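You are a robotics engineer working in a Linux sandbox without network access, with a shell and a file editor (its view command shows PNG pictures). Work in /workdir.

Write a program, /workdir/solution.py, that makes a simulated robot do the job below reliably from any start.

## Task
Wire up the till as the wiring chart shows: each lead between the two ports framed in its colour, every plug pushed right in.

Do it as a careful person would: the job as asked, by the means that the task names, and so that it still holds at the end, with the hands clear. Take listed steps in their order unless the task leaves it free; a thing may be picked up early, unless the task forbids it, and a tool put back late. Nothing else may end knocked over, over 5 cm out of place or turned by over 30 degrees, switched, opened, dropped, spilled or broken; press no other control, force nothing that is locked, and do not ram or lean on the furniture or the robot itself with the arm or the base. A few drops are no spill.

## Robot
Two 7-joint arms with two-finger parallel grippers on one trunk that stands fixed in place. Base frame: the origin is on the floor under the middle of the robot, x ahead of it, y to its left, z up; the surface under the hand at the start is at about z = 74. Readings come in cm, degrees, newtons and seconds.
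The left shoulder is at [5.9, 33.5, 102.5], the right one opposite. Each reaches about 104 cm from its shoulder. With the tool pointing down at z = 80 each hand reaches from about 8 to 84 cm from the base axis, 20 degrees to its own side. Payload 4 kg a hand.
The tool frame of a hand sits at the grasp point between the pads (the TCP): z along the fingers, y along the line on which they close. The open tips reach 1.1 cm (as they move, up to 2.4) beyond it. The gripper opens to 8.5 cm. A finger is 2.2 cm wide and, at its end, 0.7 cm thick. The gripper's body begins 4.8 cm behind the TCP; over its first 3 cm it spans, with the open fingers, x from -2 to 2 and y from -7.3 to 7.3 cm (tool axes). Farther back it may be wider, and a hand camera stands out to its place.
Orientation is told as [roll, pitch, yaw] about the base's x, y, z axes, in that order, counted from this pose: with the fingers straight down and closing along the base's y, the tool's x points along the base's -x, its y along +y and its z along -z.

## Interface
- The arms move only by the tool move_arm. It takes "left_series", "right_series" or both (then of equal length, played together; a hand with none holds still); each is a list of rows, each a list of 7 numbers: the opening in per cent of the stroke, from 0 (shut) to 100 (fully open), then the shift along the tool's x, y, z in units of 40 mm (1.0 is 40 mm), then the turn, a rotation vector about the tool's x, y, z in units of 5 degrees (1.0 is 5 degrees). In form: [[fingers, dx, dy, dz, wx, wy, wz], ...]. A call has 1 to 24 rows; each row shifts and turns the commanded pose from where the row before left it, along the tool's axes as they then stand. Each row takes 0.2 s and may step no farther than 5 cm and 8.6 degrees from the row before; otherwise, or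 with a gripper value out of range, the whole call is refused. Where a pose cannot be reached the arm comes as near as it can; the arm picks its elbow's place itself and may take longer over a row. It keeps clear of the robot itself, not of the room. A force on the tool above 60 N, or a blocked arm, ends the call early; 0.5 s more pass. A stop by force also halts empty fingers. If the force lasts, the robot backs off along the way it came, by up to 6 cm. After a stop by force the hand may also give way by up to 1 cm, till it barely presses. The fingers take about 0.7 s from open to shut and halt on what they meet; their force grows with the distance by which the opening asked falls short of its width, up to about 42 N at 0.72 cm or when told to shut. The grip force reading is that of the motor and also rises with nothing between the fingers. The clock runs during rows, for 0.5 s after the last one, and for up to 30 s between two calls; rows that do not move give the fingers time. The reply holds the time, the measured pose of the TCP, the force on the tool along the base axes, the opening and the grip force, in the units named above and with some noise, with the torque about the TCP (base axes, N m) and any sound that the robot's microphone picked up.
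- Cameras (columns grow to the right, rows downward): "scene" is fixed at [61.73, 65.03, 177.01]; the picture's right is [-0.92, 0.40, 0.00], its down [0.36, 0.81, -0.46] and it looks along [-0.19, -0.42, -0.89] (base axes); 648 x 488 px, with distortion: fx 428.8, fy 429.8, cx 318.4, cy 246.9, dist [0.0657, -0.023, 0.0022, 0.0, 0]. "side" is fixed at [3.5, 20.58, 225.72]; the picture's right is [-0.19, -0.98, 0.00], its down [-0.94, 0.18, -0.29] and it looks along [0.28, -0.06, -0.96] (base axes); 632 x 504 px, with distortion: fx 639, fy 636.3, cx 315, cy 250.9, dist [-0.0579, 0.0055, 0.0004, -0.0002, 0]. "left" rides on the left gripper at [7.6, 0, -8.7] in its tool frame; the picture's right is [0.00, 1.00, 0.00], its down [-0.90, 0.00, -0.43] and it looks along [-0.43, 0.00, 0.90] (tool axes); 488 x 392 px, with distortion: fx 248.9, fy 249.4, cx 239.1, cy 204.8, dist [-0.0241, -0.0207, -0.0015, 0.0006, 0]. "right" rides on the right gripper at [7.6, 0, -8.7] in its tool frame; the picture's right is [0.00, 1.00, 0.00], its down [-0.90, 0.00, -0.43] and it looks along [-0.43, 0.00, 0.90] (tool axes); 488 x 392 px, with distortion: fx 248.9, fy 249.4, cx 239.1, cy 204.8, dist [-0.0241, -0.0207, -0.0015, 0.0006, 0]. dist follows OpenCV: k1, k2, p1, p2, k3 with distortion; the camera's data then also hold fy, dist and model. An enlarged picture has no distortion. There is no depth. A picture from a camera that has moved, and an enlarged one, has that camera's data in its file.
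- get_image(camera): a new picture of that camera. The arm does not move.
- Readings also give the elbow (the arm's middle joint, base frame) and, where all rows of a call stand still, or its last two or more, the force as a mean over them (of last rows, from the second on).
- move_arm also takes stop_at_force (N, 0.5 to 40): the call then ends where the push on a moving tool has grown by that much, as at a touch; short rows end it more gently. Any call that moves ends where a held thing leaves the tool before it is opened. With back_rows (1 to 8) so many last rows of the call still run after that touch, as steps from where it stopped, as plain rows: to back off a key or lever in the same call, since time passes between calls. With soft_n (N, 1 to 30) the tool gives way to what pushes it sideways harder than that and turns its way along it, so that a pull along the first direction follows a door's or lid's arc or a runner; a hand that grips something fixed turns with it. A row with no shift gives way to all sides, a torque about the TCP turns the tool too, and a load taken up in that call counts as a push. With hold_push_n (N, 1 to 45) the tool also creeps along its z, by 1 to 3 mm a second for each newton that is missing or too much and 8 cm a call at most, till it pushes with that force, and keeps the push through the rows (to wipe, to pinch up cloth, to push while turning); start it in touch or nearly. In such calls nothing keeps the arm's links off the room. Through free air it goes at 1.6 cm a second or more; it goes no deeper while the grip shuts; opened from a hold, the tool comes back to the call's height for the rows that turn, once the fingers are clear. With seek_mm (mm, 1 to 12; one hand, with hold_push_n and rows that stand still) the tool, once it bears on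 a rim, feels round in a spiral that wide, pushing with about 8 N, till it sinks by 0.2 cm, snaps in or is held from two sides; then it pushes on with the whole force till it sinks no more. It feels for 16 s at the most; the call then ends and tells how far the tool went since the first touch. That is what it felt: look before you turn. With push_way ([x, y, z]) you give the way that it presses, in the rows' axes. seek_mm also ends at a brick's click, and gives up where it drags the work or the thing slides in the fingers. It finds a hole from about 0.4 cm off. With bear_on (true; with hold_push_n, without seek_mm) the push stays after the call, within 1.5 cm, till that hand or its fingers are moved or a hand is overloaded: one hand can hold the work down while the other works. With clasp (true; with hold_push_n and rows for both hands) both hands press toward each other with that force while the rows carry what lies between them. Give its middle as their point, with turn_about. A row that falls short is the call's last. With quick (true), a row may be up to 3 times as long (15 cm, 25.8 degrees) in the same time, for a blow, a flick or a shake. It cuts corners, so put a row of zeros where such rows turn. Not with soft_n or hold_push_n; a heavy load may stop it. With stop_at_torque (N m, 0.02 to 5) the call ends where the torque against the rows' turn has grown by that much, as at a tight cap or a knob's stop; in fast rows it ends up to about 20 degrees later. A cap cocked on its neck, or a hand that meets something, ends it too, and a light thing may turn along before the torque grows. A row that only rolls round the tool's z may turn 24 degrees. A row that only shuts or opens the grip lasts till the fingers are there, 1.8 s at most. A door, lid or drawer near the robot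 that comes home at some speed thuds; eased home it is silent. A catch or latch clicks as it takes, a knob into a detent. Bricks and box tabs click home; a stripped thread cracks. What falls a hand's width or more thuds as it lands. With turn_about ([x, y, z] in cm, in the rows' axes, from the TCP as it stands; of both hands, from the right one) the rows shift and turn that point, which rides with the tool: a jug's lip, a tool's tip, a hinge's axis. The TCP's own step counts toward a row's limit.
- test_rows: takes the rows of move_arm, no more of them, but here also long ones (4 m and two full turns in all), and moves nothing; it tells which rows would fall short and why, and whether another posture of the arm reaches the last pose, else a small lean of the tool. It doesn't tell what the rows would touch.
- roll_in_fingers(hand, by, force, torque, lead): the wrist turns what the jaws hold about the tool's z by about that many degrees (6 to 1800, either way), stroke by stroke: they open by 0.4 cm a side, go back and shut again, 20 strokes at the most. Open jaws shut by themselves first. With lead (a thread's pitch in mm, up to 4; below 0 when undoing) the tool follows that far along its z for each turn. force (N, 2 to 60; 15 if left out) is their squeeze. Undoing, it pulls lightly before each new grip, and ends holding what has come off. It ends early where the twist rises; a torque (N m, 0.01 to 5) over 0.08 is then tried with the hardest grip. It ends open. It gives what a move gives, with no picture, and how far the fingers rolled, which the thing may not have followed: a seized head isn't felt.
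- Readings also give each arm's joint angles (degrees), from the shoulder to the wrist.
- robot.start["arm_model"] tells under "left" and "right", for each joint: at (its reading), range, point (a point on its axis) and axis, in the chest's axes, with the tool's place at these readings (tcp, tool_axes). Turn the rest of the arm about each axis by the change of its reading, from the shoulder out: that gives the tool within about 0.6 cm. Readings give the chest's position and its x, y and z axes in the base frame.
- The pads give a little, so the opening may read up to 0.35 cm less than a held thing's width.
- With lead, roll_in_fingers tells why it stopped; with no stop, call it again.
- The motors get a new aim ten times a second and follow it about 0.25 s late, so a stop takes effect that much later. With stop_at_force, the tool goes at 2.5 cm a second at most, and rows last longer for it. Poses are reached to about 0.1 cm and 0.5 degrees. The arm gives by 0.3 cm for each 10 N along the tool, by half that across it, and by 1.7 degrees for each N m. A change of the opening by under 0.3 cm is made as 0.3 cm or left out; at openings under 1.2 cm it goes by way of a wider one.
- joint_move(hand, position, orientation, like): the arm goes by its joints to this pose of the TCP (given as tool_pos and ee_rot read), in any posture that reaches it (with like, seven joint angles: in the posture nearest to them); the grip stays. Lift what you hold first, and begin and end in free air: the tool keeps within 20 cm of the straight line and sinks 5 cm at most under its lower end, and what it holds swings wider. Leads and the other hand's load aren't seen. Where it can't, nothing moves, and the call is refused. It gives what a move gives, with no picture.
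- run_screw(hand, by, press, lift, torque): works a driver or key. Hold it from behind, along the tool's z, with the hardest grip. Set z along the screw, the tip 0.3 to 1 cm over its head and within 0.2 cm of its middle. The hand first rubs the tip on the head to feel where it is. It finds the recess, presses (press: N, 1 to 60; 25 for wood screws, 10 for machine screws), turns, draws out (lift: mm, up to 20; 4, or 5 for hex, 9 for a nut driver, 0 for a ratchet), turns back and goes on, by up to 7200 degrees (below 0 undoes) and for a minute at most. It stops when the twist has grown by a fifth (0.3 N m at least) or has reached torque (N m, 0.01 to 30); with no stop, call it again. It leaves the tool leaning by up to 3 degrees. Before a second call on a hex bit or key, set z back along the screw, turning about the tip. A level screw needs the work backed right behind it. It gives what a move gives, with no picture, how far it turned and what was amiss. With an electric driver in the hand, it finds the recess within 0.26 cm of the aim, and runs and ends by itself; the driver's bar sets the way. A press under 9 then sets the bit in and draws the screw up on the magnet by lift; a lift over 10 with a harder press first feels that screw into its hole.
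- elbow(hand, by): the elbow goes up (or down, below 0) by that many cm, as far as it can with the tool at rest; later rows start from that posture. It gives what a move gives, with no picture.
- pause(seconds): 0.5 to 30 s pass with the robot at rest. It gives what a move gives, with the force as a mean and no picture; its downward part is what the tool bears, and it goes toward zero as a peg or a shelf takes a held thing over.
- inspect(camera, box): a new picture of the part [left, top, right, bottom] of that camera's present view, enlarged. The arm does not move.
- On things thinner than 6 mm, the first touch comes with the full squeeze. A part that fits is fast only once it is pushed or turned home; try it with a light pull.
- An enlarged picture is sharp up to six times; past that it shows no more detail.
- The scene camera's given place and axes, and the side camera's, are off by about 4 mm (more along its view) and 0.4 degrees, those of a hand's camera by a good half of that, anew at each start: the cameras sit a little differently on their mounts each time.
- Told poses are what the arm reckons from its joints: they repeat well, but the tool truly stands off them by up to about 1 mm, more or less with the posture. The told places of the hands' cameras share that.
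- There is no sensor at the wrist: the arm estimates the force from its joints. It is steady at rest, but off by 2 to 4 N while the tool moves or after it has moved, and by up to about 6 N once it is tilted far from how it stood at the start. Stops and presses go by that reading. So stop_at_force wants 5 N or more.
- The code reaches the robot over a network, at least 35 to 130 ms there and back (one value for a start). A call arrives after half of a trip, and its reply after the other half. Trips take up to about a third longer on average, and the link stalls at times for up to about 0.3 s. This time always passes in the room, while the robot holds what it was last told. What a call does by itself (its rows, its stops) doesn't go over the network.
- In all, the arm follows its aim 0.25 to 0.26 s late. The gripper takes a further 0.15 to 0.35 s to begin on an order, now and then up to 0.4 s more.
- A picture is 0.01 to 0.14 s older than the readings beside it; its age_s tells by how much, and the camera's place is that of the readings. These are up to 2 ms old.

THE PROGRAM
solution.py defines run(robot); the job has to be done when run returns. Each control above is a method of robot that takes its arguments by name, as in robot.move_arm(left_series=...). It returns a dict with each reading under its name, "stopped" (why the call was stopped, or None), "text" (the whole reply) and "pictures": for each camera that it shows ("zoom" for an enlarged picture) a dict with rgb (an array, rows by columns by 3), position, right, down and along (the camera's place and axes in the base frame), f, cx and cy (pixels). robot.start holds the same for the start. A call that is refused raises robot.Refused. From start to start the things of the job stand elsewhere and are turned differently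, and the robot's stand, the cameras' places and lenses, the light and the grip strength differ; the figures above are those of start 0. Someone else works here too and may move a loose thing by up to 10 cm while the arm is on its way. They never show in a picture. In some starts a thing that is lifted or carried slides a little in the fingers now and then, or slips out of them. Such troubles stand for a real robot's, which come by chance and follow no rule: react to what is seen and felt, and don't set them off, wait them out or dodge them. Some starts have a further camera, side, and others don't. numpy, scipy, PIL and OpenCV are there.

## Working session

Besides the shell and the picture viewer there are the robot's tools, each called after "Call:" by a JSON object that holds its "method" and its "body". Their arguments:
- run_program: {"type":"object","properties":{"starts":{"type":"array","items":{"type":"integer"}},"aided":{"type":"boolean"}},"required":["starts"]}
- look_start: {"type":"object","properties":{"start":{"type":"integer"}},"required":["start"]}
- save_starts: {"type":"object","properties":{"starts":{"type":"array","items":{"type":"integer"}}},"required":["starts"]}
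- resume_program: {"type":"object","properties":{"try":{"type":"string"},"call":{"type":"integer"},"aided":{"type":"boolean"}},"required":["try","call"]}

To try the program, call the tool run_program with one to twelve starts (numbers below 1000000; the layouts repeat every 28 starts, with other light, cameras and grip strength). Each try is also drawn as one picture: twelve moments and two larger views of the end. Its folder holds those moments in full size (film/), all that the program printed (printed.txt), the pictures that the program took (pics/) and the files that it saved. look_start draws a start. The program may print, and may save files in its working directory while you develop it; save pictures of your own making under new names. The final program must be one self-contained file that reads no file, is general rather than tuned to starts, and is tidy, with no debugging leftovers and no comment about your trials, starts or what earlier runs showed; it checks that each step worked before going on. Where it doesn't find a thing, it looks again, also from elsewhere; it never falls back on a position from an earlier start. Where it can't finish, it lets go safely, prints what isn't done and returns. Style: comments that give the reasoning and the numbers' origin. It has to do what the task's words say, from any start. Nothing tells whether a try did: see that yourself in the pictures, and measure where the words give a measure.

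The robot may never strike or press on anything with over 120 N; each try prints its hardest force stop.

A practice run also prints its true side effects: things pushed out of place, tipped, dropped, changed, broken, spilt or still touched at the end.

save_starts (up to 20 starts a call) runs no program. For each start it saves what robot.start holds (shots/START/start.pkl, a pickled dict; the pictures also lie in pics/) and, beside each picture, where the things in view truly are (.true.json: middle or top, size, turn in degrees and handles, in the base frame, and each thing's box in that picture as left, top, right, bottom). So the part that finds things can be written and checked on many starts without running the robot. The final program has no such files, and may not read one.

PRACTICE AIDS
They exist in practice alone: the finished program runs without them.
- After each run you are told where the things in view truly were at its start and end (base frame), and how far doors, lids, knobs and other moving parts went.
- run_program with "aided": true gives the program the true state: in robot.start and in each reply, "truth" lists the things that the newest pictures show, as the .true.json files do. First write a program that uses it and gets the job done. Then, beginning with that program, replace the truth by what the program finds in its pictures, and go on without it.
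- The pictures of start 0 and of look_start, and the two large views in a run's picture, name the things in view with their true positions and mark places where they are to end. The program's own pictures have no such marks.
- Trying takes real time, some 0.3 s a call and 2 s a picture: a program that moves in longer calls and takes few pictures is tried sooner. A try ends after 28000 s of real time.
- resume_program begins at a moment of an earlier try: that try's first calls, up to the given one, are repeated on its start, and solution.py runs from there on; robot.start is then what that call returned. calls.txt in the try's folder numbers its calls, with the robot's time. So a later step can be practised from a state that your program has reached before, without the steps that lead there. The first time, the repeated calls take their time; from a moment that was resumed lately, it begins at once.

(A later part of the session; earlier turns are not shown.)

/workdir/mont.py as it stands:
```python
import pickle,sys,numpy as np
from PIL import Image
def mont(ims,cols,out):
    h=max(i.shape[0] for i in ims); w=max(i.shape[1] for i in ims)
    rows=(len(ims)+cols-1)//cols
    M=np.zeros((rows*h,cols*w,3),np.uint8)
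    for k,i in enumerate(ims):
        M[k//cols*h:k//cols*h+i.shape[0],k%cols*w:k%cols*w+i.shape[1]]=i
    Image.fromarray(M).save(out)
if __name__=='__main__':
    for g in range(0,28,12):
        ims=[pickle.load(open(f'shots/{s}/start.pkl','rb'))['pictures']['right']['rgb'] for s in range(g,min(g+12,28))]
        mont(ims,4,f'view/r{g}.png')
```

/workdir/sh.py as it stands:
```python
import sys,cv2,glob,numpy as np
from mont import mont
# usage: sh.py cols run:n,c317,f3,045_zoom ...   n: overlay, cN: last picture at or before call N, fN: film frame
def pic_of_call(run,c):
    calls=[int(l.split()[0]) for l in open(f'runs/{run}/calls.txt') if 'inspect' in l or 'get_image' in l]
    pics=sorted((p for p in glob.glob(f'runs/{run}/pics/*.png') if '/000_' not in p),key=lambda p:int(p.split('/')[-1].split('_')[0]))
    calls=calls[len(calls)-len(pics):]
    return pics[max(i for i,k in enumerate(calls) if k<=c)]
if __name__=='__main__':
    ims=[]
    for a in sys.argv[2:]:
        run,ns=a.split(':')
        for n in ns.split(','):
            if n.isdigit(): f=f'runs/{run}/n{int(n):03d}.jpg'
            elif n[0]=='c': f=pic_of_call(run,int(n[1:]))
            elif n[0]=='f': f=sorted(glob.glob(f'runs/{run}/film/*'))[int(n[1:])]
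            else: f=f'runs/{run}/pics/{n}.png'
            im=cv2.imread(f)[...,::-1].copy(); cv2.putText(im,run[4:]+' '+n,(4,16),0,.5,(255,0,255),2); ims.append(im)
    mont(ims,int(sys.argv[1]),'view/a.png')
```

```bash
cd /workdir && cut -c1-220 runs/014_start1/log.txt | head -150
```

```text
[6] camera right [-0.16 -0.21  0.11]  #1
[10] camera left [-0.34  0.45  0.29]  #2
[14] port white [ 56.32 -49.77  78.13   0.     0.     0.08] 1.00  #3
[15] port white [ 54.73 -21.5   78.02   0.     0.    -0.27] 1.00  #4
[16] port red [ 56.3  -40.2   78.1    0.     0.     0.12] 1.00  #5
[17] port green [ 56.27 -30.5   78.09   0.     0.     0.11] 1.00  #6
[18] port blue [54.76 -5.17 78.03  0.    0.   -0.29] 1.00  #7
[19] port red [ 54.74 -16.04  78.     0.     0.    -0.23] 1.00  #8
[20] port green [ 54.8  -10.56  77.96   0.     0.    -0.55] 1.00  #9
[24] port yellow [56.37 26.38 78.06  0.    0.   -0.29] 1.00  #10
[25] port yellow [54.87  0.71 77.94  0.    0.   -0.44] 1.00  #11
[26] port blue [53.84 11.92 77.92  0.    0.    1.62] 1.00  #12
[26] table 74.02 face 54.84 -11.70 
[29] gauge right [ 54.74 -21.44  77.94   0.     0.    -0.31] 1.00  #13
[34] gauge left [54.98  0.54 77.81  0.    0.   -0.72] 1.00  #14
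[40] survey 2 w(51,-45,-6|1.2|48) w(53,-35,-6|1.1|48) g(36,-21,-30|0.9|15) r(51,-17,18|1.2|48) g(41,-12,-30|1.2|20) r(48,-7,18|1.2|48) y(48,4,18|1.1|47) y(44,12,24|1.0|47) b(43,20,-18|1.0|47) b(46,29,-18|1.1|48)  #15
[40] costs w-45:0.4 w-35:1.4 r-17:3.7 r-7:9.6 g-21:11.0 g-12:12.4 b20:3.5 b29:10.1 y4:0.6 y12:2.9 
[41] == white ('right', -12.0) [ 51.18 -45.11  74.59   0.     0.    -6.  ] [ 56.32 -49.77  78.13   0.     0.     0.08] 
[45] close white [ 50.93 -45.04  74.59   0.     0.    -8.09] 0.95 moved 0.26 2.09 covered 0.000 [np.float64(0.0), np.float64(0.0), np.float64(0.0), np.float64(0.0)]  #16
[49] grasp white gap 1.28 [ 0.1 -1.7  0.9] [ 0.02 -0.02 -0.04] 0.42 covered 0.000  #17
[53] held 1.28 slid 0.01 0.47 covered 0.000  #18
[53] gap port [ 0.11 -0.24  0.    0.    0.   -0.03] 0.98  #19
[62]    ~ move_arm None ['heard: snap'] 
[62] push -0.78/3 -0.59/6 -0.48/8 -0.27/11 0.15/12 heard: snap [-12.5   1.4   4.6] 1.28 
[69] seat port [ 0.15 -0.07  0.    0.    0.    0.22] 0.85  #20
[69] seat plug [-0.03  0.03  0.    0.    0.   -0.54] 0.80  #21
[75] survey 2 w(53,-35,12|1.1|47) g(36,-21,-30|0.9|15) r(51,-17,18|1.2|48) g(41,-12,-30|1.2|20) r(48,-7,18|1.2|48) y(49,4,18|1.1|47) y(44,12,24|1.0|47) b(43,20,-18|1.0|48) b(46,29,-18|1.1|48)  #22
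[75] costs w-35:1.1 r-17:3.7 r-7:9.6 g-21:10.6 g-12:12.4 b20:3.5 b29:10.1 y4:0.6 y12:2.9 
[76] == yellow ('left', -12.0) [48.56  3.55 74.36  0.    0.   18.  ] [54.87  0.71 77.94  0.    0.   -0.44] 
[80] close yellow [48.5   3.81 74.36  0.    0.   20.88] 0.86 moved 0.27 2.88 covered 0.000 [np.float64(0.0), np.float64(0.0), np.float64(0.0), np.float64(0.0)]  #23
[84] grasp yellow gap 1.80 [-0.4 -0.8  1.8] [0.04 0.06 0.  ] 0.76 covered 0.000  #24
[88] held 1.80 slid 1.34 0.56 covered 0.000  #25
[88] gap port [ 0.15 -0.17  0.    0.    0.   -0.27] 1.00  #26
[105]    ~ move_arm None ['heard: snap'] 
[105] push -0.60/0 -0.30/0 -0.02/0 0.32/-0 0.54/2 0.58/7 0.72/9 0.77/14 1.08/14 1.43/13 1.75/12 2.32/9 2.32/15 2.32/20 2.73/18 heard: snap [-17.9   6.7   6.2] 1.80 
[112] seat port [-1.22  0.16  0.    0.    0.   -2.74] 0.79  #27
[112] seat plug [ 0.04 -0.01  0.    0.    0.    2.04] 1.00  #28
[118] survey 2 w(53,-35,12|1.1|46) g(36,-21,-30|0.9|47) r(51,-17,18|1.2|48) g(41,-12,-42|1.2|47) r(48,-7,18|1.2|48) y(44,12,24|1.0|46) b(43,20,-18|1.0|47) b(46,29,-18|1.1|47)  #29
[118] costs w-35:1.4 r-17:3.7 r-7:9.6 g-21:10.6 g-12:12.4 b20:2.7 b29:10.1 y12:2.5 
[119] == white ('right', -12.0) [ 52.8  -34.86  74.59   0.     0.    12.  ] [ 55.11 -21.5   77.89   0.     0.    -3.44] 
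[123] close white [ 52.56 -34.88  74.59   0.     0.    11.38] 1.00 moved 0.24 0.62 covered 0.000 [np.float64(0.0), np.float64(0.0), np.float64(0.0), np.float64(0.0)]  #30
[128] grasp white gap 1.28 [ 2.  -1.9 -0.7] [-0.   -0.04 -0.01] 0.44 covered 0.000  #31
[132] held 1.28 slid -0.01 0.46 covered 0.000  #32
[132] gap port [-0.17  0.2   0.    0.    0.   -0.09] 1.00  #33
[146]    ~ move_arm None ['heard: snap'] 
[146] push -0.71/4 -0.56/6 -0.37/6 -0.10/8 0.35/7 0.51/7 0.86/8 1.17/9 1.20/13 1.37/15 1.53/16 heard: snap [-16.   -2.4   6.2] 1.28 
[153] seat port [ 0.17 -0.41  0.    0.    0.    3.54] 0.85  #34
[153] seat plug [-0.07  0.04  0.    0.    0.   -2.11] 1.00  #35
[159] survey 2 g(36,-21,-30|0.9|47) r(51,-17,18|1.2|48) g(41,-12,-42|1.2|47) r(48,-7,18|1.2|48) y(44,12,24|1.0|46) b(43,20,-18|1.0|47) b(46,29,-18|1.1|47)  #36
[159] costs r-17:3.6 r-7:9.6 g-21:10.4 g-12:12.4 b20:3.2 b29:10.1 y12:2.6 
[160] == yellow ('left', -12.0) [43.7  12.4  74.36  0.    0.   24.  ] [56.37 26.38 78.06  0.    0.   -0.29] 
[164] close yellow [43.83 12.49 74.36  0.    0.   22.7 ] 0.84 moved 0.15 1.30 covered 0.000 [np.float64(0.0), np.float64(0.0), np.float64(0.0), np.float64(0.0)]  #37
[169] grasp yellow gap 1.80 [-0.7 -0.6  1.2] [0.07 0.01 0.  ] 0.71 covered 0.000  #38
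[173] held 1.80 slid 0.01 0.76 covered 0.000  #39
[173] gap port [ 0.13  0.04  0.    0.    0.   -0.15] 1.00  #40
[184]    ~ move_arm None ['heard: snap'] 
[184] push -0.78/4 -0.58/7 -0.50/11 -0.37/14 -0.30/17 0.13/14 heard: snap [-14.4   1.7   6.1] 1.80 
[191] seat port [ 0.15  0.    0.    0.    0.   -0.02] 0.79  #41
[191] seat plug [ 0.09 -0.    0.    0.    0.   -0.  ] 1.00  #42
[197] survey 2 g(33,-18,-78|0.9|47) r(51,-17,6|1.2|47) g(41,-5,-90|1.0|47) r(51,-3,-6|1.2|48) b(43,20,-18|0.9|48) b(46,29,-18|1.1|46)  #43
[197] costs r-17:2.5 r-3:9.8 g-18:0.9 g-5:10.9 b20:6.1 b29:8.1 
[198] == green ('right', -12.0) [ 32.52 -17.71  74.49   0.     0.   -78.  ] [ 56.27 -30.5   78.09   0.     0.     0.11] 
[202] close green [ 32.68 -17.6   74.49   0.     0.   -75.07] 0.78 moved 0.19 2.93 covered 0.000 [np.float64(0.0), np.float64(0.0), np.float64(0.0), np.float64(0.0)]  #44
[206] grasp green gap 1.80 [ 0.8 -0.8  2.4] [ 0.04 -0.08 -0.03] 0.47 covered 0.000  #45
[210] held 1.80 slid 0.09 0.65 covered 0.000  #46
[210] gap port [ 0.12 -0.03  0.    0.    0.    0.02] 1.00  #47
[218]    ~ move_arm None ['heard: snap'] 
[218] push -0.72/6 -0.50/8 -0.42/12 -0.28/15 0.03/14 heard: snap [-13.6   0.5   2.5] 1.80 
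[225] seat port [ 0.11  0.05  0.    0.    0.   -0.32] 0.79  #48
[225] seat plug [ 0.08  0.    0.    0.    0.   -1.16] 0.86  #49
[231] survey 2 r(51,-17,6|1.2|47) g(46,-6,-72|1.0|46) r(54,-2,6|1.1|47) b(43,20,-18|1.0|47) b(46,29,-18|1.1|47)  #50
[231] costs r-17:1.9 r-2:17.9 g-6:9.7 b20:6.1 b29:8.1 
[232] == red ('right', -12.0) [ 50.88 -17.18  74.54   0.     0.     6.  ] [ 56.3  -40.2   78.1    0.     0.     0.12] 
[236] close red [ 51.14 -17.1   74.54   0.     0.     5.79] 1.00 moved 0.28 0.21 covered 0.000 [np.float64(0.0), np.float64(0.0), np.float64(0.0), np.float64(0.0)]  #51
[242] grasp red gap 1.21 [ 2.1 -2.6  0.3] [-0.    0.02 -0.03] 0.74 covered 0.000  #52
[246] held 1.21 slid 1.10 0.41 covered 0.000  #53
[246] gap port [ 0.11 -0.14  0.    0.    0.   -0.13] 0.98  #54
[264]    ~ move_arm None ['heard: snap'] 
[264] push -1.14/-1 -0.74/-1 -0.45/-0 -0.19/-1 -0.02/3 0.13/6 0.21/8 0.26/12 0.63/14 0.67/18 0.72/22 0.77/29 1.21/26 heard: snap [-26.2   2.3   9.1] 1.21 
[271] seat port [-0.96 -0.06  0.    0.    0.    0.21] 0.88  #55
[271] seat plug [ 0.1   0.02  0.    0.    0.   -0.05] 1.00  #56
[277] survey 2 r(52,-7,66|1.1|46) g(51,0,-12|1.1|46) b(43,20,-18|1.1|48) b(46,29,-18|1.1|47)  #57
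[277] costs r-7:10.0 g0:12.0 b20:3.8 b29:8.1 
[278] == blue ('left', -12.0) [ 43.31  19.81  74.51   0.     0.   -18.  ] [56.45 -5.46 77.95  0.    0.    0.01] 
[282] close blue [ 43.2   19.84  74.51   0.     0.   -18.48] 0.77 moved 0.12 0.48 covered 0.000 [np.float64(0.026), np.float64(0.034), np.float64(0.018), np.float64(0.044)]  #58
[282] == shift blue [ 43.2   19.84  74.51   0.     0.   -18.48] hidden False hooked 0.00 grips 12 
[287] pinch left 2.00 0 [ 37.44  21.79  74.49   0.     0.   -19.33] [ 37.43  21.77  74.49   0.     0.   -19.33] crowd 0.000  #59
[296] pinched 0.24 [ 0.1 -0.7  8.6]  #60
[300] lifted 0.24 [-1.5 -0.6  0.4]  #61
[301] lay down [36.52 -1.46 74.51  0.    0.    0.  ] 
[314] survey 2 r(52,-7,66|1.1|46) b(37,-3,-18|1.1|48) g(51,0,-12|1.1|46) b(42,25,42|1.0|47)  #62
[314] costs r-7:10.0 g0:12.0 b-3:2.7 b25:0.8 
[315] == blue ('left', -12.0) [42.08 25.12 74.51  0.    0.   42.  ] [53.84 11.92 77.92  0.    0.    1.62] 
[319] close blue [42.03 25.01 74.51  0.    0.   39.13] 0.71 moved 0.12 2.87 covered 0.000 [np.float64(0.0), np.float64(0.0), np.float64(0.0), np.float64(0.0)]  #63
[324] grasp blue gap 1.67 [-0.4 -0.6  0.5] [ 0.02  0.05 -0.  ] 0.71 covered 0.000  #64
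[328] held 1.67 slid 0.05 0.85 covered 0.000  #65
[328] gap port [ 0.07 -0.03  0.    0.    0.   -0.29] 0.82  #66
[347]    ~ move_arm None ['heard: snap'] 
[347] push -1.04/1 -0.87/3 -0.61/4 -0.26/3 0.07/5 0.32/5 0.67/4 0.90/4 1.26/4 1.51/4 1.80/5 1.93/9 2.15/11 2.21/15 2.63/11 heard: snap [-11.2   3.7   4.1] 1.67 
[354] seat port [ 0.18  0.1   0.    0.    0.   -1.45] 0.79  #67
[354] seat plug [ 0.07 -0.01  0.    0.    0.    1.17] 0.92  #68
[360] survey 2 r(52,-7,66|1.1|46) b(37,-4,-54|1.1|47) g(51,0,-12|1.1|46)  #69
[360] costs r-7:10.0 g0:12.0 b-4:1.5 
[363] == blue ('right', -12.0) [ 37.03  -3.94  74.51   0.     0.   -54.  ] [56.45 -5.46 77.95  0.    0.    0.01] 
[367] close blue [ 37.    -3.82  74.64   0.     0.   -51.75] 0.80 moved 0.13 2.25 covered 0.000 [np.float64(0.0), np.float64(0.0), np.float64(0.0), np.float64(0.0)]  #70
[372] grasp blue gap 1.72 [ 1.6  0.2 -0.1] [-0.04 -0.06 -0.03] 0.63 covered 0.000  #71
[376] held 1.72 slid 0.09 0.60 covered 0.000  #72
[376] gap port [-0.1   0.17  0.    0.    0.    0.45] 0.80  #73
[389]    ~ move_arm None ['heard: snap'] 
[389] push -1.03/3 -0.92/6 -0.61/5 -0.51/8 -0.32/12 -0.21/15 -0.21/21 0.20/18 heard: snap [-18.2  -3.1   6.3] 1.67 
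[396] seat port [ 0.23  0.05  0.    0.    0.   -0.32] 0.79  #74
[396] seat plug [0.12 0.04 0.   0.   0.   0.06] 0.87  #75
[402] survey 2 r(52,-7,66|1.1|46) g(52,0,-6|1.1|46)  #76
[402] costs r-7:10.0 g0:12.0 
[402] == shift red [52.19 -6.88 74.54  0.    0.   66.  ] hidden False hooked 0.00 grips 0 
[409] pinch right 2.50 0 [ 49.28 -12.9   74.5    0.     0.    52.  ] [ 49.29 -12.92  74.5    0.     0.    49.  ] crowd 0.000  #77
[416] pinched 0.24 [ 0.8 -0.3  1.5]  #78
[420] lifted 0.24 [ 0.4 -2.1  0.4]  #79
[421] lay down [ 48.67 -16.11  74.54   0.     0.     0.  ] 
[434] survey 2 r(47,-11,60|1.2|46) g(52,0,-6|1.1|46)  #80
[434] costs r-11:-0.1 g0:12.0 
[437] == red ('right', -12.0) [ 46.79 -11.16  74.41   0.     0.    60.  ] [ 56.67 -16.11  77.92   0.     0.     0.14] 
[441] close red [ 47.04 -11.09  74.54   0.     0.    59.69] 1.00 moved 0.26 0.31 covered 0.000 [np.float64(0.0), np.float64(0.0), np.float64(0.0), np.float64(0.0)]  #81
[446] grasp red gap 1.21 [ 0.8 -0.7 -0.9] [ 0.07 -0.   -0.02] 0.66 covered 0.000  #82
[450] held 1.21 slid 0.09 0.76 covered 0.000  #83
[450] gap port [-0.13 -0.08  0.    0.    0.    0.11] 0.95  #84
[463]    ~ move_arm None ['heard: snap'] 
[463] push -1.17/3 -0.96/3 -0.84/7 -0.53/9 -0.47/12 -0.39/16 -0.31/21 0.07/20 heard: snap [-20.   -3.6   3.8] 1.21 
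[470] seat port [ 0.08 -0.03  0.    0.    0.    0.03] 0.88  #85
[470] seat plug [-0.    0.02  0.    0.    0.   -0.32] 1.00  #86
[476] survey 2 g(51,0,-12|1.1|46)  #87
[476] costs g0:10.0 
[479] == green ('right', -12.0) [ 51.45   0.17  74.36   0.     0.   -12.  ] [ 56.61 -10.74  77.9    0.     0.     0.29] 
[483] close green [ 51.68   0.18  74.49   0.     0.   -11.4 ] 0.48 moved 0.23 0.60 covered 0.128 [np.float64(0.055), np.float64(0.055), np.float64(0.055), np.float64(0.053)]  #88
[483] == shift green [ 51.45   0.17  74.36   0.     0.   -12.  ] hidden False hooked 0.00 grips 12 
[488] pinch right 6.00 0 [41.9  -0.09 74.25  0.    0.   59.57] [41.95 -0.12 74.25  0.    0.   71.57] crowd 0.003  #89
[495] pinched 0.24 [ 2.  -0.9 -1.8]  #90
[498]    ~ move_arm stopped in row 7 (right hand): the force on the tool changed by as much as was asked; the commanded pose now lies on the row's line, as far along as the tool got [] 
[498]    feel stop [ 2.7  1.  -1.6] stopped in row 7 (right hand): the force on the tool changed by as much as was asked; the commanded pose now lies on the row's line, as far along as the tool got 
[500] lifted 0.24 [ 9.   1.9 -4.7]  #91
[501] lay down [ 42.61 -10.74  74.36   0.     0.     0.  ] 
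[504]    ~ move_arm stopped in row 6 (right hand): the force on the tool changed by as much as was asked; the commanded pose now lies on the row's line, as far along as the tool got [] 
[504]    feel stop [-4.2 -1.1  4.5] stopped in row 6 (right hand): the force on the tool changed by as much as was asked; the commanded pose now lies on the row's line, as far along as the tool got 
[507] TROUBLE the right arm stopped: stopped in row 6 (right hand): the force on the tool changed by as much as was asked; the commanded pose now lies on the row's line, as far along as the tool got 
[509]    ~ move_arm None ['heard: thud'] 
[513] survey 2 g(57,-33,6|1.0|47)  #92
[513] costs g-33:12.6 
[513] == shift green [ 56.58 -32.78  74.49   0.     0.     6.  ] hidden False hooked 0.00 grips 0 
[518] pinch right 4.50 0 [ 47.93 -32.9   74.38   0.     0.   -11.67] [ 47.9  -33.07  74.38   0.     0.   -14.67] crowd 0.000  #93
[526] pinched 0.33 [ 2.8 -2.4  2.4]  #94
```

View /workdir/runs/014_start1/film.png

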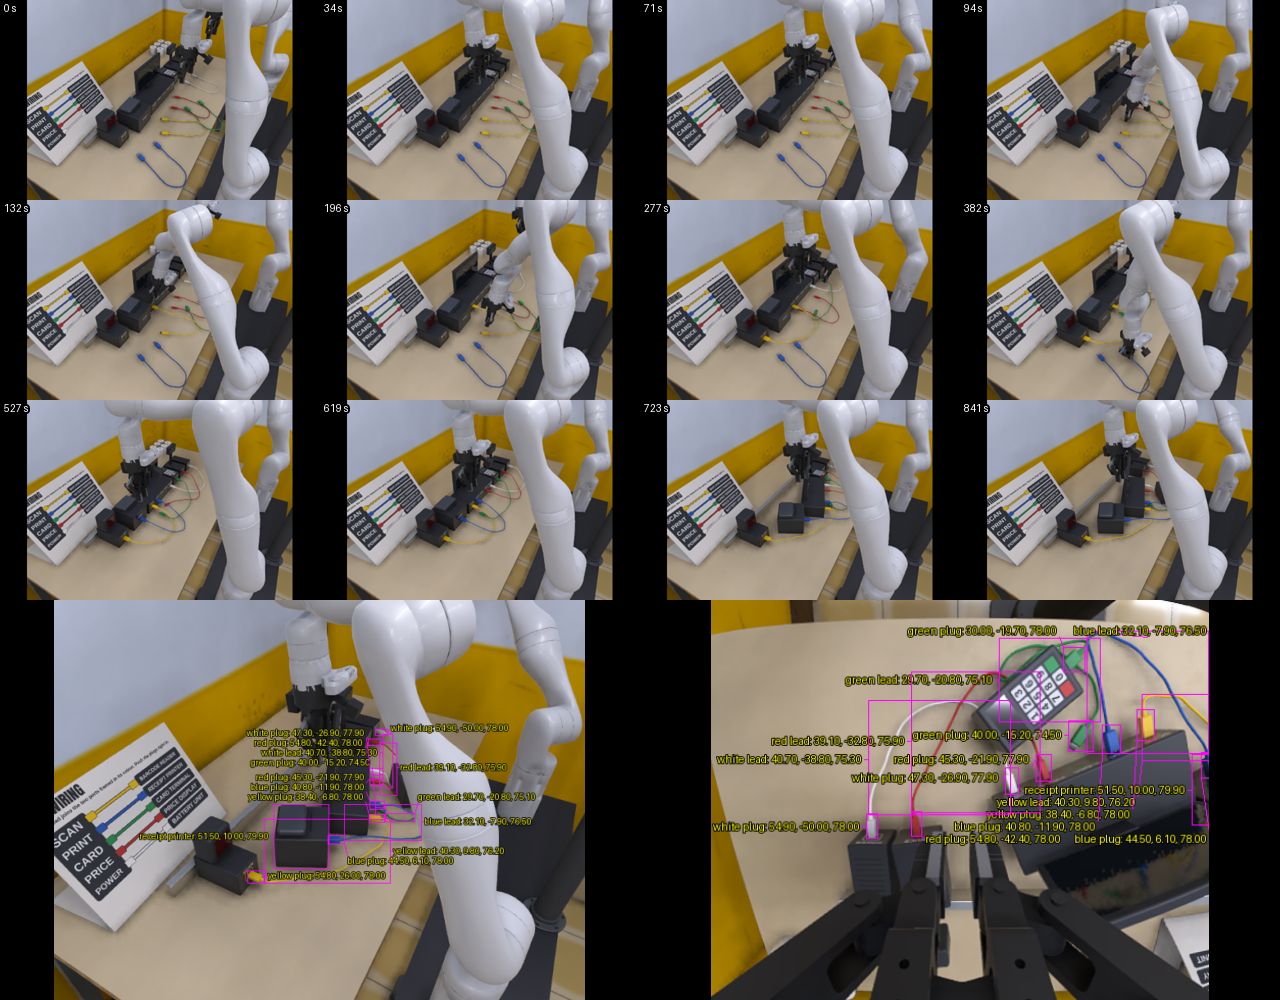

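```bash
cd /workdir && cut -c1-200 runs/014_start1/log.txt | tail -n +151; python sh.py 2 014_start1:76,87,92 && cp view/a.png view/b.png; python sh.py 3 014_start1:88,89,90,91,93,94
```

```text
[528]    ~ move_arm stopped in row 2 (right hand): the force on the tool changed by as much as was asked; the commanded pose now lies on the row's line, as far along as the tool got [] 
[528]    feel stop [-5.2 -0.4 -2.3] stopped in row 2 (right hand): the force on the tool changed by as much as was asked; the commanded pose now lies on the row's line, as far along as the tool got 
[529]    ~ move_arm stopped in row 2 (right hand): the force on the tool changed by as much as was asked; the commanded pose now lies on the row's line, as far along as the tool got [] 
[529]    feel stop [-2.5  1.2 -1.1] stopped in row 2 (right hand): the force on the tool changed by as much as was asked; the commanded pose now lies on the row's line, as far along as the tool got 
[530]    ~ move_arm stopped in row 1 (right hand): the force on the tool changed by as much as was asked; the commanded pose now lies on the row's line, as far along as the tool got [] 
[530]    feel stop [-1.4  0.5 -2.3] stopped in row 1 (right hand): the force on the tool changed by as much as was asked; the commanded pose now lies on the row's line, as far along as the tool got 
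[531]    ~ move_arm stopped in row 1 (right hand): the force on the tool changed by as much as was asked; the commanded pose now lies on the row's line, as far along as the tool got [] 
[531]    feel stop [-3.6  0.  -1.8] stopped in row 1 (right hand): the force on the tool changed by as much as was asked; the commanded pose now lies on the row's line, as far along as the tool got 
[534] TROUBLE the right arm stopped: stopped in row 1 (right hand): the force on the tool changed by as much as was asked; the commanded pose now lies on the row's line, as far along as the tool got 
[540] survey 2 g(55,-33,0|1.2|48)  #95
[540] costs g-33:14.6 
[540] == shift green [ 54.64 -33.25  74.49   0.     0.     0.  ] hidden False hooked 0.00 grips 0 
[545] pinch right 2.00 0 [ 48.44 -33.21  74.47   0.     0.    -6.  ] [ 48.42 -33.43  74.47   0.     0.    -9.  ] crowd 0.000  #96
[550] pinched 0.33 [ 0.6 -0.9  3.7]  #97
[552]    ~ move_arm stopped in row 2 (right hand): the force on the tool changed by as much as was asked; the commanded pose now lies on the row's line, as far along as the tool got [] 
[552]    feel stop [ 0.  -2.3 -2.7] stopped in row 2 (right hand): the force on the tool changed by as much as was asked; the commanded pose now lies on the row's line, as far along as the tool got 
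[553]    ~ move_arm stopped in row 1 (right hand): the force on the tool changed by as much as was asked; the commanded pose now lies on the row's line, as far along as the tool got [] 
[553]    feel stop [-1.6 -1.2 -3.3] stopped in row 1 (right hand): the force on the tool changed by as much as was asked; the commanded pose now lies on the row's line, as far along as the tool got 
[554]    ~ move_arm stopped in row 1 (right hand): the force on the tool changed by as much as was asked; the commanded pose now lies on the row's line, as far along as the tool got [] 
[554]    feel stop [-1.7 -1.7 -4.8] stopped in row 1 (right hand): the force on the tool changed by as much as was asked; the commanded pose now lies on the row's line, as far along as the tool got 
[555]    ~ move_arm stopped in row 2 (right hand): the force on the tool changed by as much as was asked; the commanded pose now lies on the row's line, as far along as the tool got [] 
[555]    feel stop [ 1.5 -3.  -6. ] stopped in row 2 (right hand): the force on the tool changed by as much as was asked; the commanded pose now lies on the row's line, as far along as the tool got 
[558] TROUBLE the right arm stopped: stopped in row 2 (right hand): the force on the tool changed by as much as was asked; the commanded pose now lies on the row's line, as far along as the tool got 
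[564] survey 2 g(53,-33,0|1.2|48)  #98
[564] costs g-33:16.6 
[564] == shift green [ 52.69 -33.1   74.49   0.     0.     0.  ] hidden False hooked 0.00 grips 0 
[569] pinch right 2.00 0 [ 46.49 -33.03  74.47   0.     0.    -5.83] [ 46.48 -33.13  74.47   0.     0.   -11.83] crowd 0.000  #99
[575] pinched 0.33 [ 0.4 -0.7  0.3]  #100
[577]    ~ move_arm stopped in row 2 (right hand): the force on the tool changed by as much as was asked; the commanded pose now lies on the row's line, as far along as the tool got [] 
[577]    feel stop [-1.8 -1.9 -0.9] stopped in row 2 (right hand): the force on the tool changed by as much as was asked; the commanded pose now lies on the row's line, as far along as the tool got 
[578]    ~ move_arm stopped in row 1 (right hand): the force on the tool changed by as much as was asked; the commanded pose now lies on the row's line, as far along as the tool got [] 
[578]    feel stop [ 0.5 -2.1 -0.6] stopped in row 1 (right hand): the force on the tool changed by as much as was asked; the commanded pose now lies on the row's line, as far along as the tool got 
[579]    ~ move_arm stopped in row 1 (right hand): the force on the tool changed by as much as was asked; the commanded pose now lies on the row's line, as far along as the tool got [] 
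[579]    feel stop [-0.8 -2.4 -0.6] stopped in row 1 (right hand): the force on the tool changed by as much as was asked; the commanded pose now lies on the row's line, as far along as the tool got 
[580]    ~ move_arm stopped in row 1 (right hand): the force on the tool changed by as much as was asked; the commanded pose now lies on the row's line, as far along as the tool got [] 
[580]    feel stop [ 1.  -3.2 -0.4] stopped in row 1 (right hand): the force on the tool changed by as much as was asked; the commanded pose now lies on the row's line, as far along as the tool got 
[583] TROUBLE the right arm stopped: stopped in row 1 (right hand): the force on the tool changed by as much as was asked; the commanded pose now lies on the row's line, as far along as the tool got 
[589] survey 2 g(52,-33,0|1.2|48)  #101
[589] costs g-33:18.6 
[589] == shift green [ 51.94 -33.1   74.49   0.     0.     0.  ] hidden False hooked 0.00 grips 0 
[594] pinch right 2.00 0 [ 45.74 -33.03  74.47   0.     0.    -6.5 ] [ 45.72 -33.2   74.47   0.     0.   -12.5 ] crowd 0.000  #102
[600] pinched 0.33 [0.6 0.9 0.8]  #103
[602]    ~ move_arm stopped in row 3 (right hand): the force on the tool changed by as much as was asked; the commanded pose now lies on the row's line, as far along as the tool got [] 
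[602]    feel stop [-0.6 -1.2 -2. ] stopped in row 3 (right hand): the force on the tool changed by as much as was asked; the commanded pose now lies on the row's line, as far along as the tool got 
[603]    ~ move_arm stopped in row 1 (right hand): the force on the tool changed by as much as was asked; the commanded pose now lies on the row's line, as far along as the tool got [] 
[603]    feel stop [ 1.8 -1.2 -2.7] stopped in row 1 (right hand): the force on the tool changed by as much as was asked; the commanded pose now lies on the row's line, as far along as the tool got 
[605]    ~ move_arm stopped in row 4 (right hand): the force on the tool changed by as much as was asked; the commanded pose now lies on the row's line, as far along as the tool got [] 
[605]    feel stop [ 0.3 -2.3 -4.5] stopped in row 4 (right hand): the force on the tool changed by as much as was asked; the commanded pose now lies on the row's line, as far along as the tool got 
[607] lifted 0.04 [ 3.4 -2.3 -7.4]  #104
[608] lay down [ 34.67 -20.74  74.49   0.     0.     0.  ] 
[611]    ~ move_arm stopped in row 1 (right hand): the force on the tool changed by as much as was asked; the commanded pose now lies on the row's line, as far along as the tool got [] 
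[611]    feel stop [-2.9 -0.2  5.8] stopped in row 1 (right hand): the force on the tool changed by as much as was asked; the commanded pose now lies on the row's line, as far along as the tool got 
[614] TROUBLE the right arm stopped: stopped in row 1 (right hand): the force on the tool changed by as much as was asked; the commanded pose now lies on the row's line, as far along as the tool got 
[620] survey 2 g(41,-16,-30|1.0|26)  #105
[620] costs g-16:19.8 
[623] == green ('right', -12.0) [ 41.37 -16.2   74.49   0.     0.   -30.  ] [ 56.61 -10.74  77.9    0.     0.     0.29] 
[627] close green [ 41.31 -16.05  74.49   0.     0.   -29.57] 0.80 moved 0.16 0.43 covered 0.048 [np.float64(0.226), np.float64(0.211), np.float64(0.231), np.float64(0.19)]  #106
[627] == shift green [ 41.37 -16.2   74.49   0.     0.   -30.  ] hidden False hooked 0.00 grips 12 
[632] pinch right 19.50 0 [ 27.24 -25.71  74.14   0.     0.   109.  ] [ 27.45 -25.64  74.14   0.     0.   109.  ] crowd 0.000  #107
[634]    ~ move_arm stopped in row 3 (right hand): the force on the tool changed by as much as was asked; the commanded pose now lies on the row's line, as far along as the tool got [] 
[634]    feel stop [ 1.3 -0.3  4.3] stopped in row 3 (right hand): the force on the tool changed by as much as was asked; the commanded pose now lies on the row's line, as far along as the tool got 
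[635]    ~ move_arm stopped in row 1 (right hand): the force on the tool changed by as much as was asked; the commanded pose now lies on the row's line, as far along as the tool got [] 
[635]    feel stop [-0.1 -0.6  3.4] stopped in row 1 (right hand): the force on the tool changed by as much as was asked; the commanded pose now lies on the row's line, as far along as the tool got 
[636]    ~ move_arm stopped in row 1 (right hand): the force on the tool changed by as much as was asked; the commanded pose now lies on the row's line, as far along as the tool got [] 
[636]    feel stop [ 0.  -0.6  2.9] stopped in row 1 (right hand): the force on the tool changed by as much as was asked; the commanded pose now lies on the row's line, as far along as the tool got 
[637]    ~ move_arm stopped in row 1 (right hand): the force on the tool changed by as much as was asked; the commanded pose now lies on the row's line, as far along as the tool got [] 
[637]    feel stop [0.7 0.6 3.7] stopped in row 1 (right hand): the force on the tool changed by as much as was asked; the commanded pose now lies on the row's line, as far along as the tool got 
[637] TROUBLE the right arm stopped: stopped in row 1 (right hand): the force on the tool changed by as much as was asked; the commanded pose now lies on the row's line, as far along as the tool got 
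[643] survey 2 g(41,-16,-30|1.0|26)  #108
[643] costs g-16:21.8 
[646] == green ('right', -12.0) [ 41.37 -16.2   74.49   0.     0.   -30.  ] [ 56.61 -10.74  77.9    0.     0.     0.29] 
[650] close green [ 41.35 -16.04  74.49   0.     0.   -29.55] 0.78 moved 0.16 0.45 covered 0.055 [np.float64(0.231), np.float64(0.216), np.float64(0.236), np.float64(0.196)]  #109
[650] == shift green [ 41.37 -16.2   74.49   0.     0.   -30.  ] hidden False hooked 0.00 grips 12 
[655] pinch right 18.50 0 [ 26.95 -24.77  74.14   0.     0.   101.18] [ 27.2  -24.72  74.14   0.     0.   104.18] crowd 0.000  #110
[657]    ~ move_arm stopped in row 1 (right hand): the force on the tool changed by as much as was asked; the commanded pose now lies on the row's line, as far along as the tool got [] 
[657]    feel stop [-1.2  1.1  1.9] stopped in row 1 (right hand): the force on the tool changed by as much as was asked; the commanded pose now lies on the row's line, as far along as the tool got 
[658]    ~ move_arm stopped in row 1 (right hand): the force on the tool changed by as much as was asked; the commanded pose now lies on the row's line, as far along as the tool got [] 
[658]    feel stop [-2.4  1.2  4.5] stopped in row 1 (right hand): the force on the tool changed by as much as was asked; the commanded pose now lies on the row's line, as far along as the tool got 
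[659]    ~ move_arm stopped in row 1 (right hand): the force on the tool changed by as much as was asked; the commanded pose now lies on the row's line, as far along as the tool got [] 
[659]    feel stop [-1.   0.7  4.1] stopped in row 1 (right hand): the force on the tool changed by as much as was asked; the commanded pose now lies on the row's line, as far along as the tool got 
[660]    ~ move_arm stopped in row 1 (right hand): the force on the tool changed by as much as was asked; the commanded pose now lies on the row's line, as far along as the tool got [] 
[660]    feel stop [-1.6  1.9  4.2] stopped in row 1 (right hand): the force on the tool changed by as much as was asked; the commanded pose now lies on the row's line, as far along as the tool got 
[660] TROUBLE the right arm stopped: stopped in row 1 (right hand): the force on the tool changed by as much as was asked; the commanded pose now lies on the row's line, as far along as the tool got 
[666] survey 2 g(41,-16,-30|1.0|26)  #111
```

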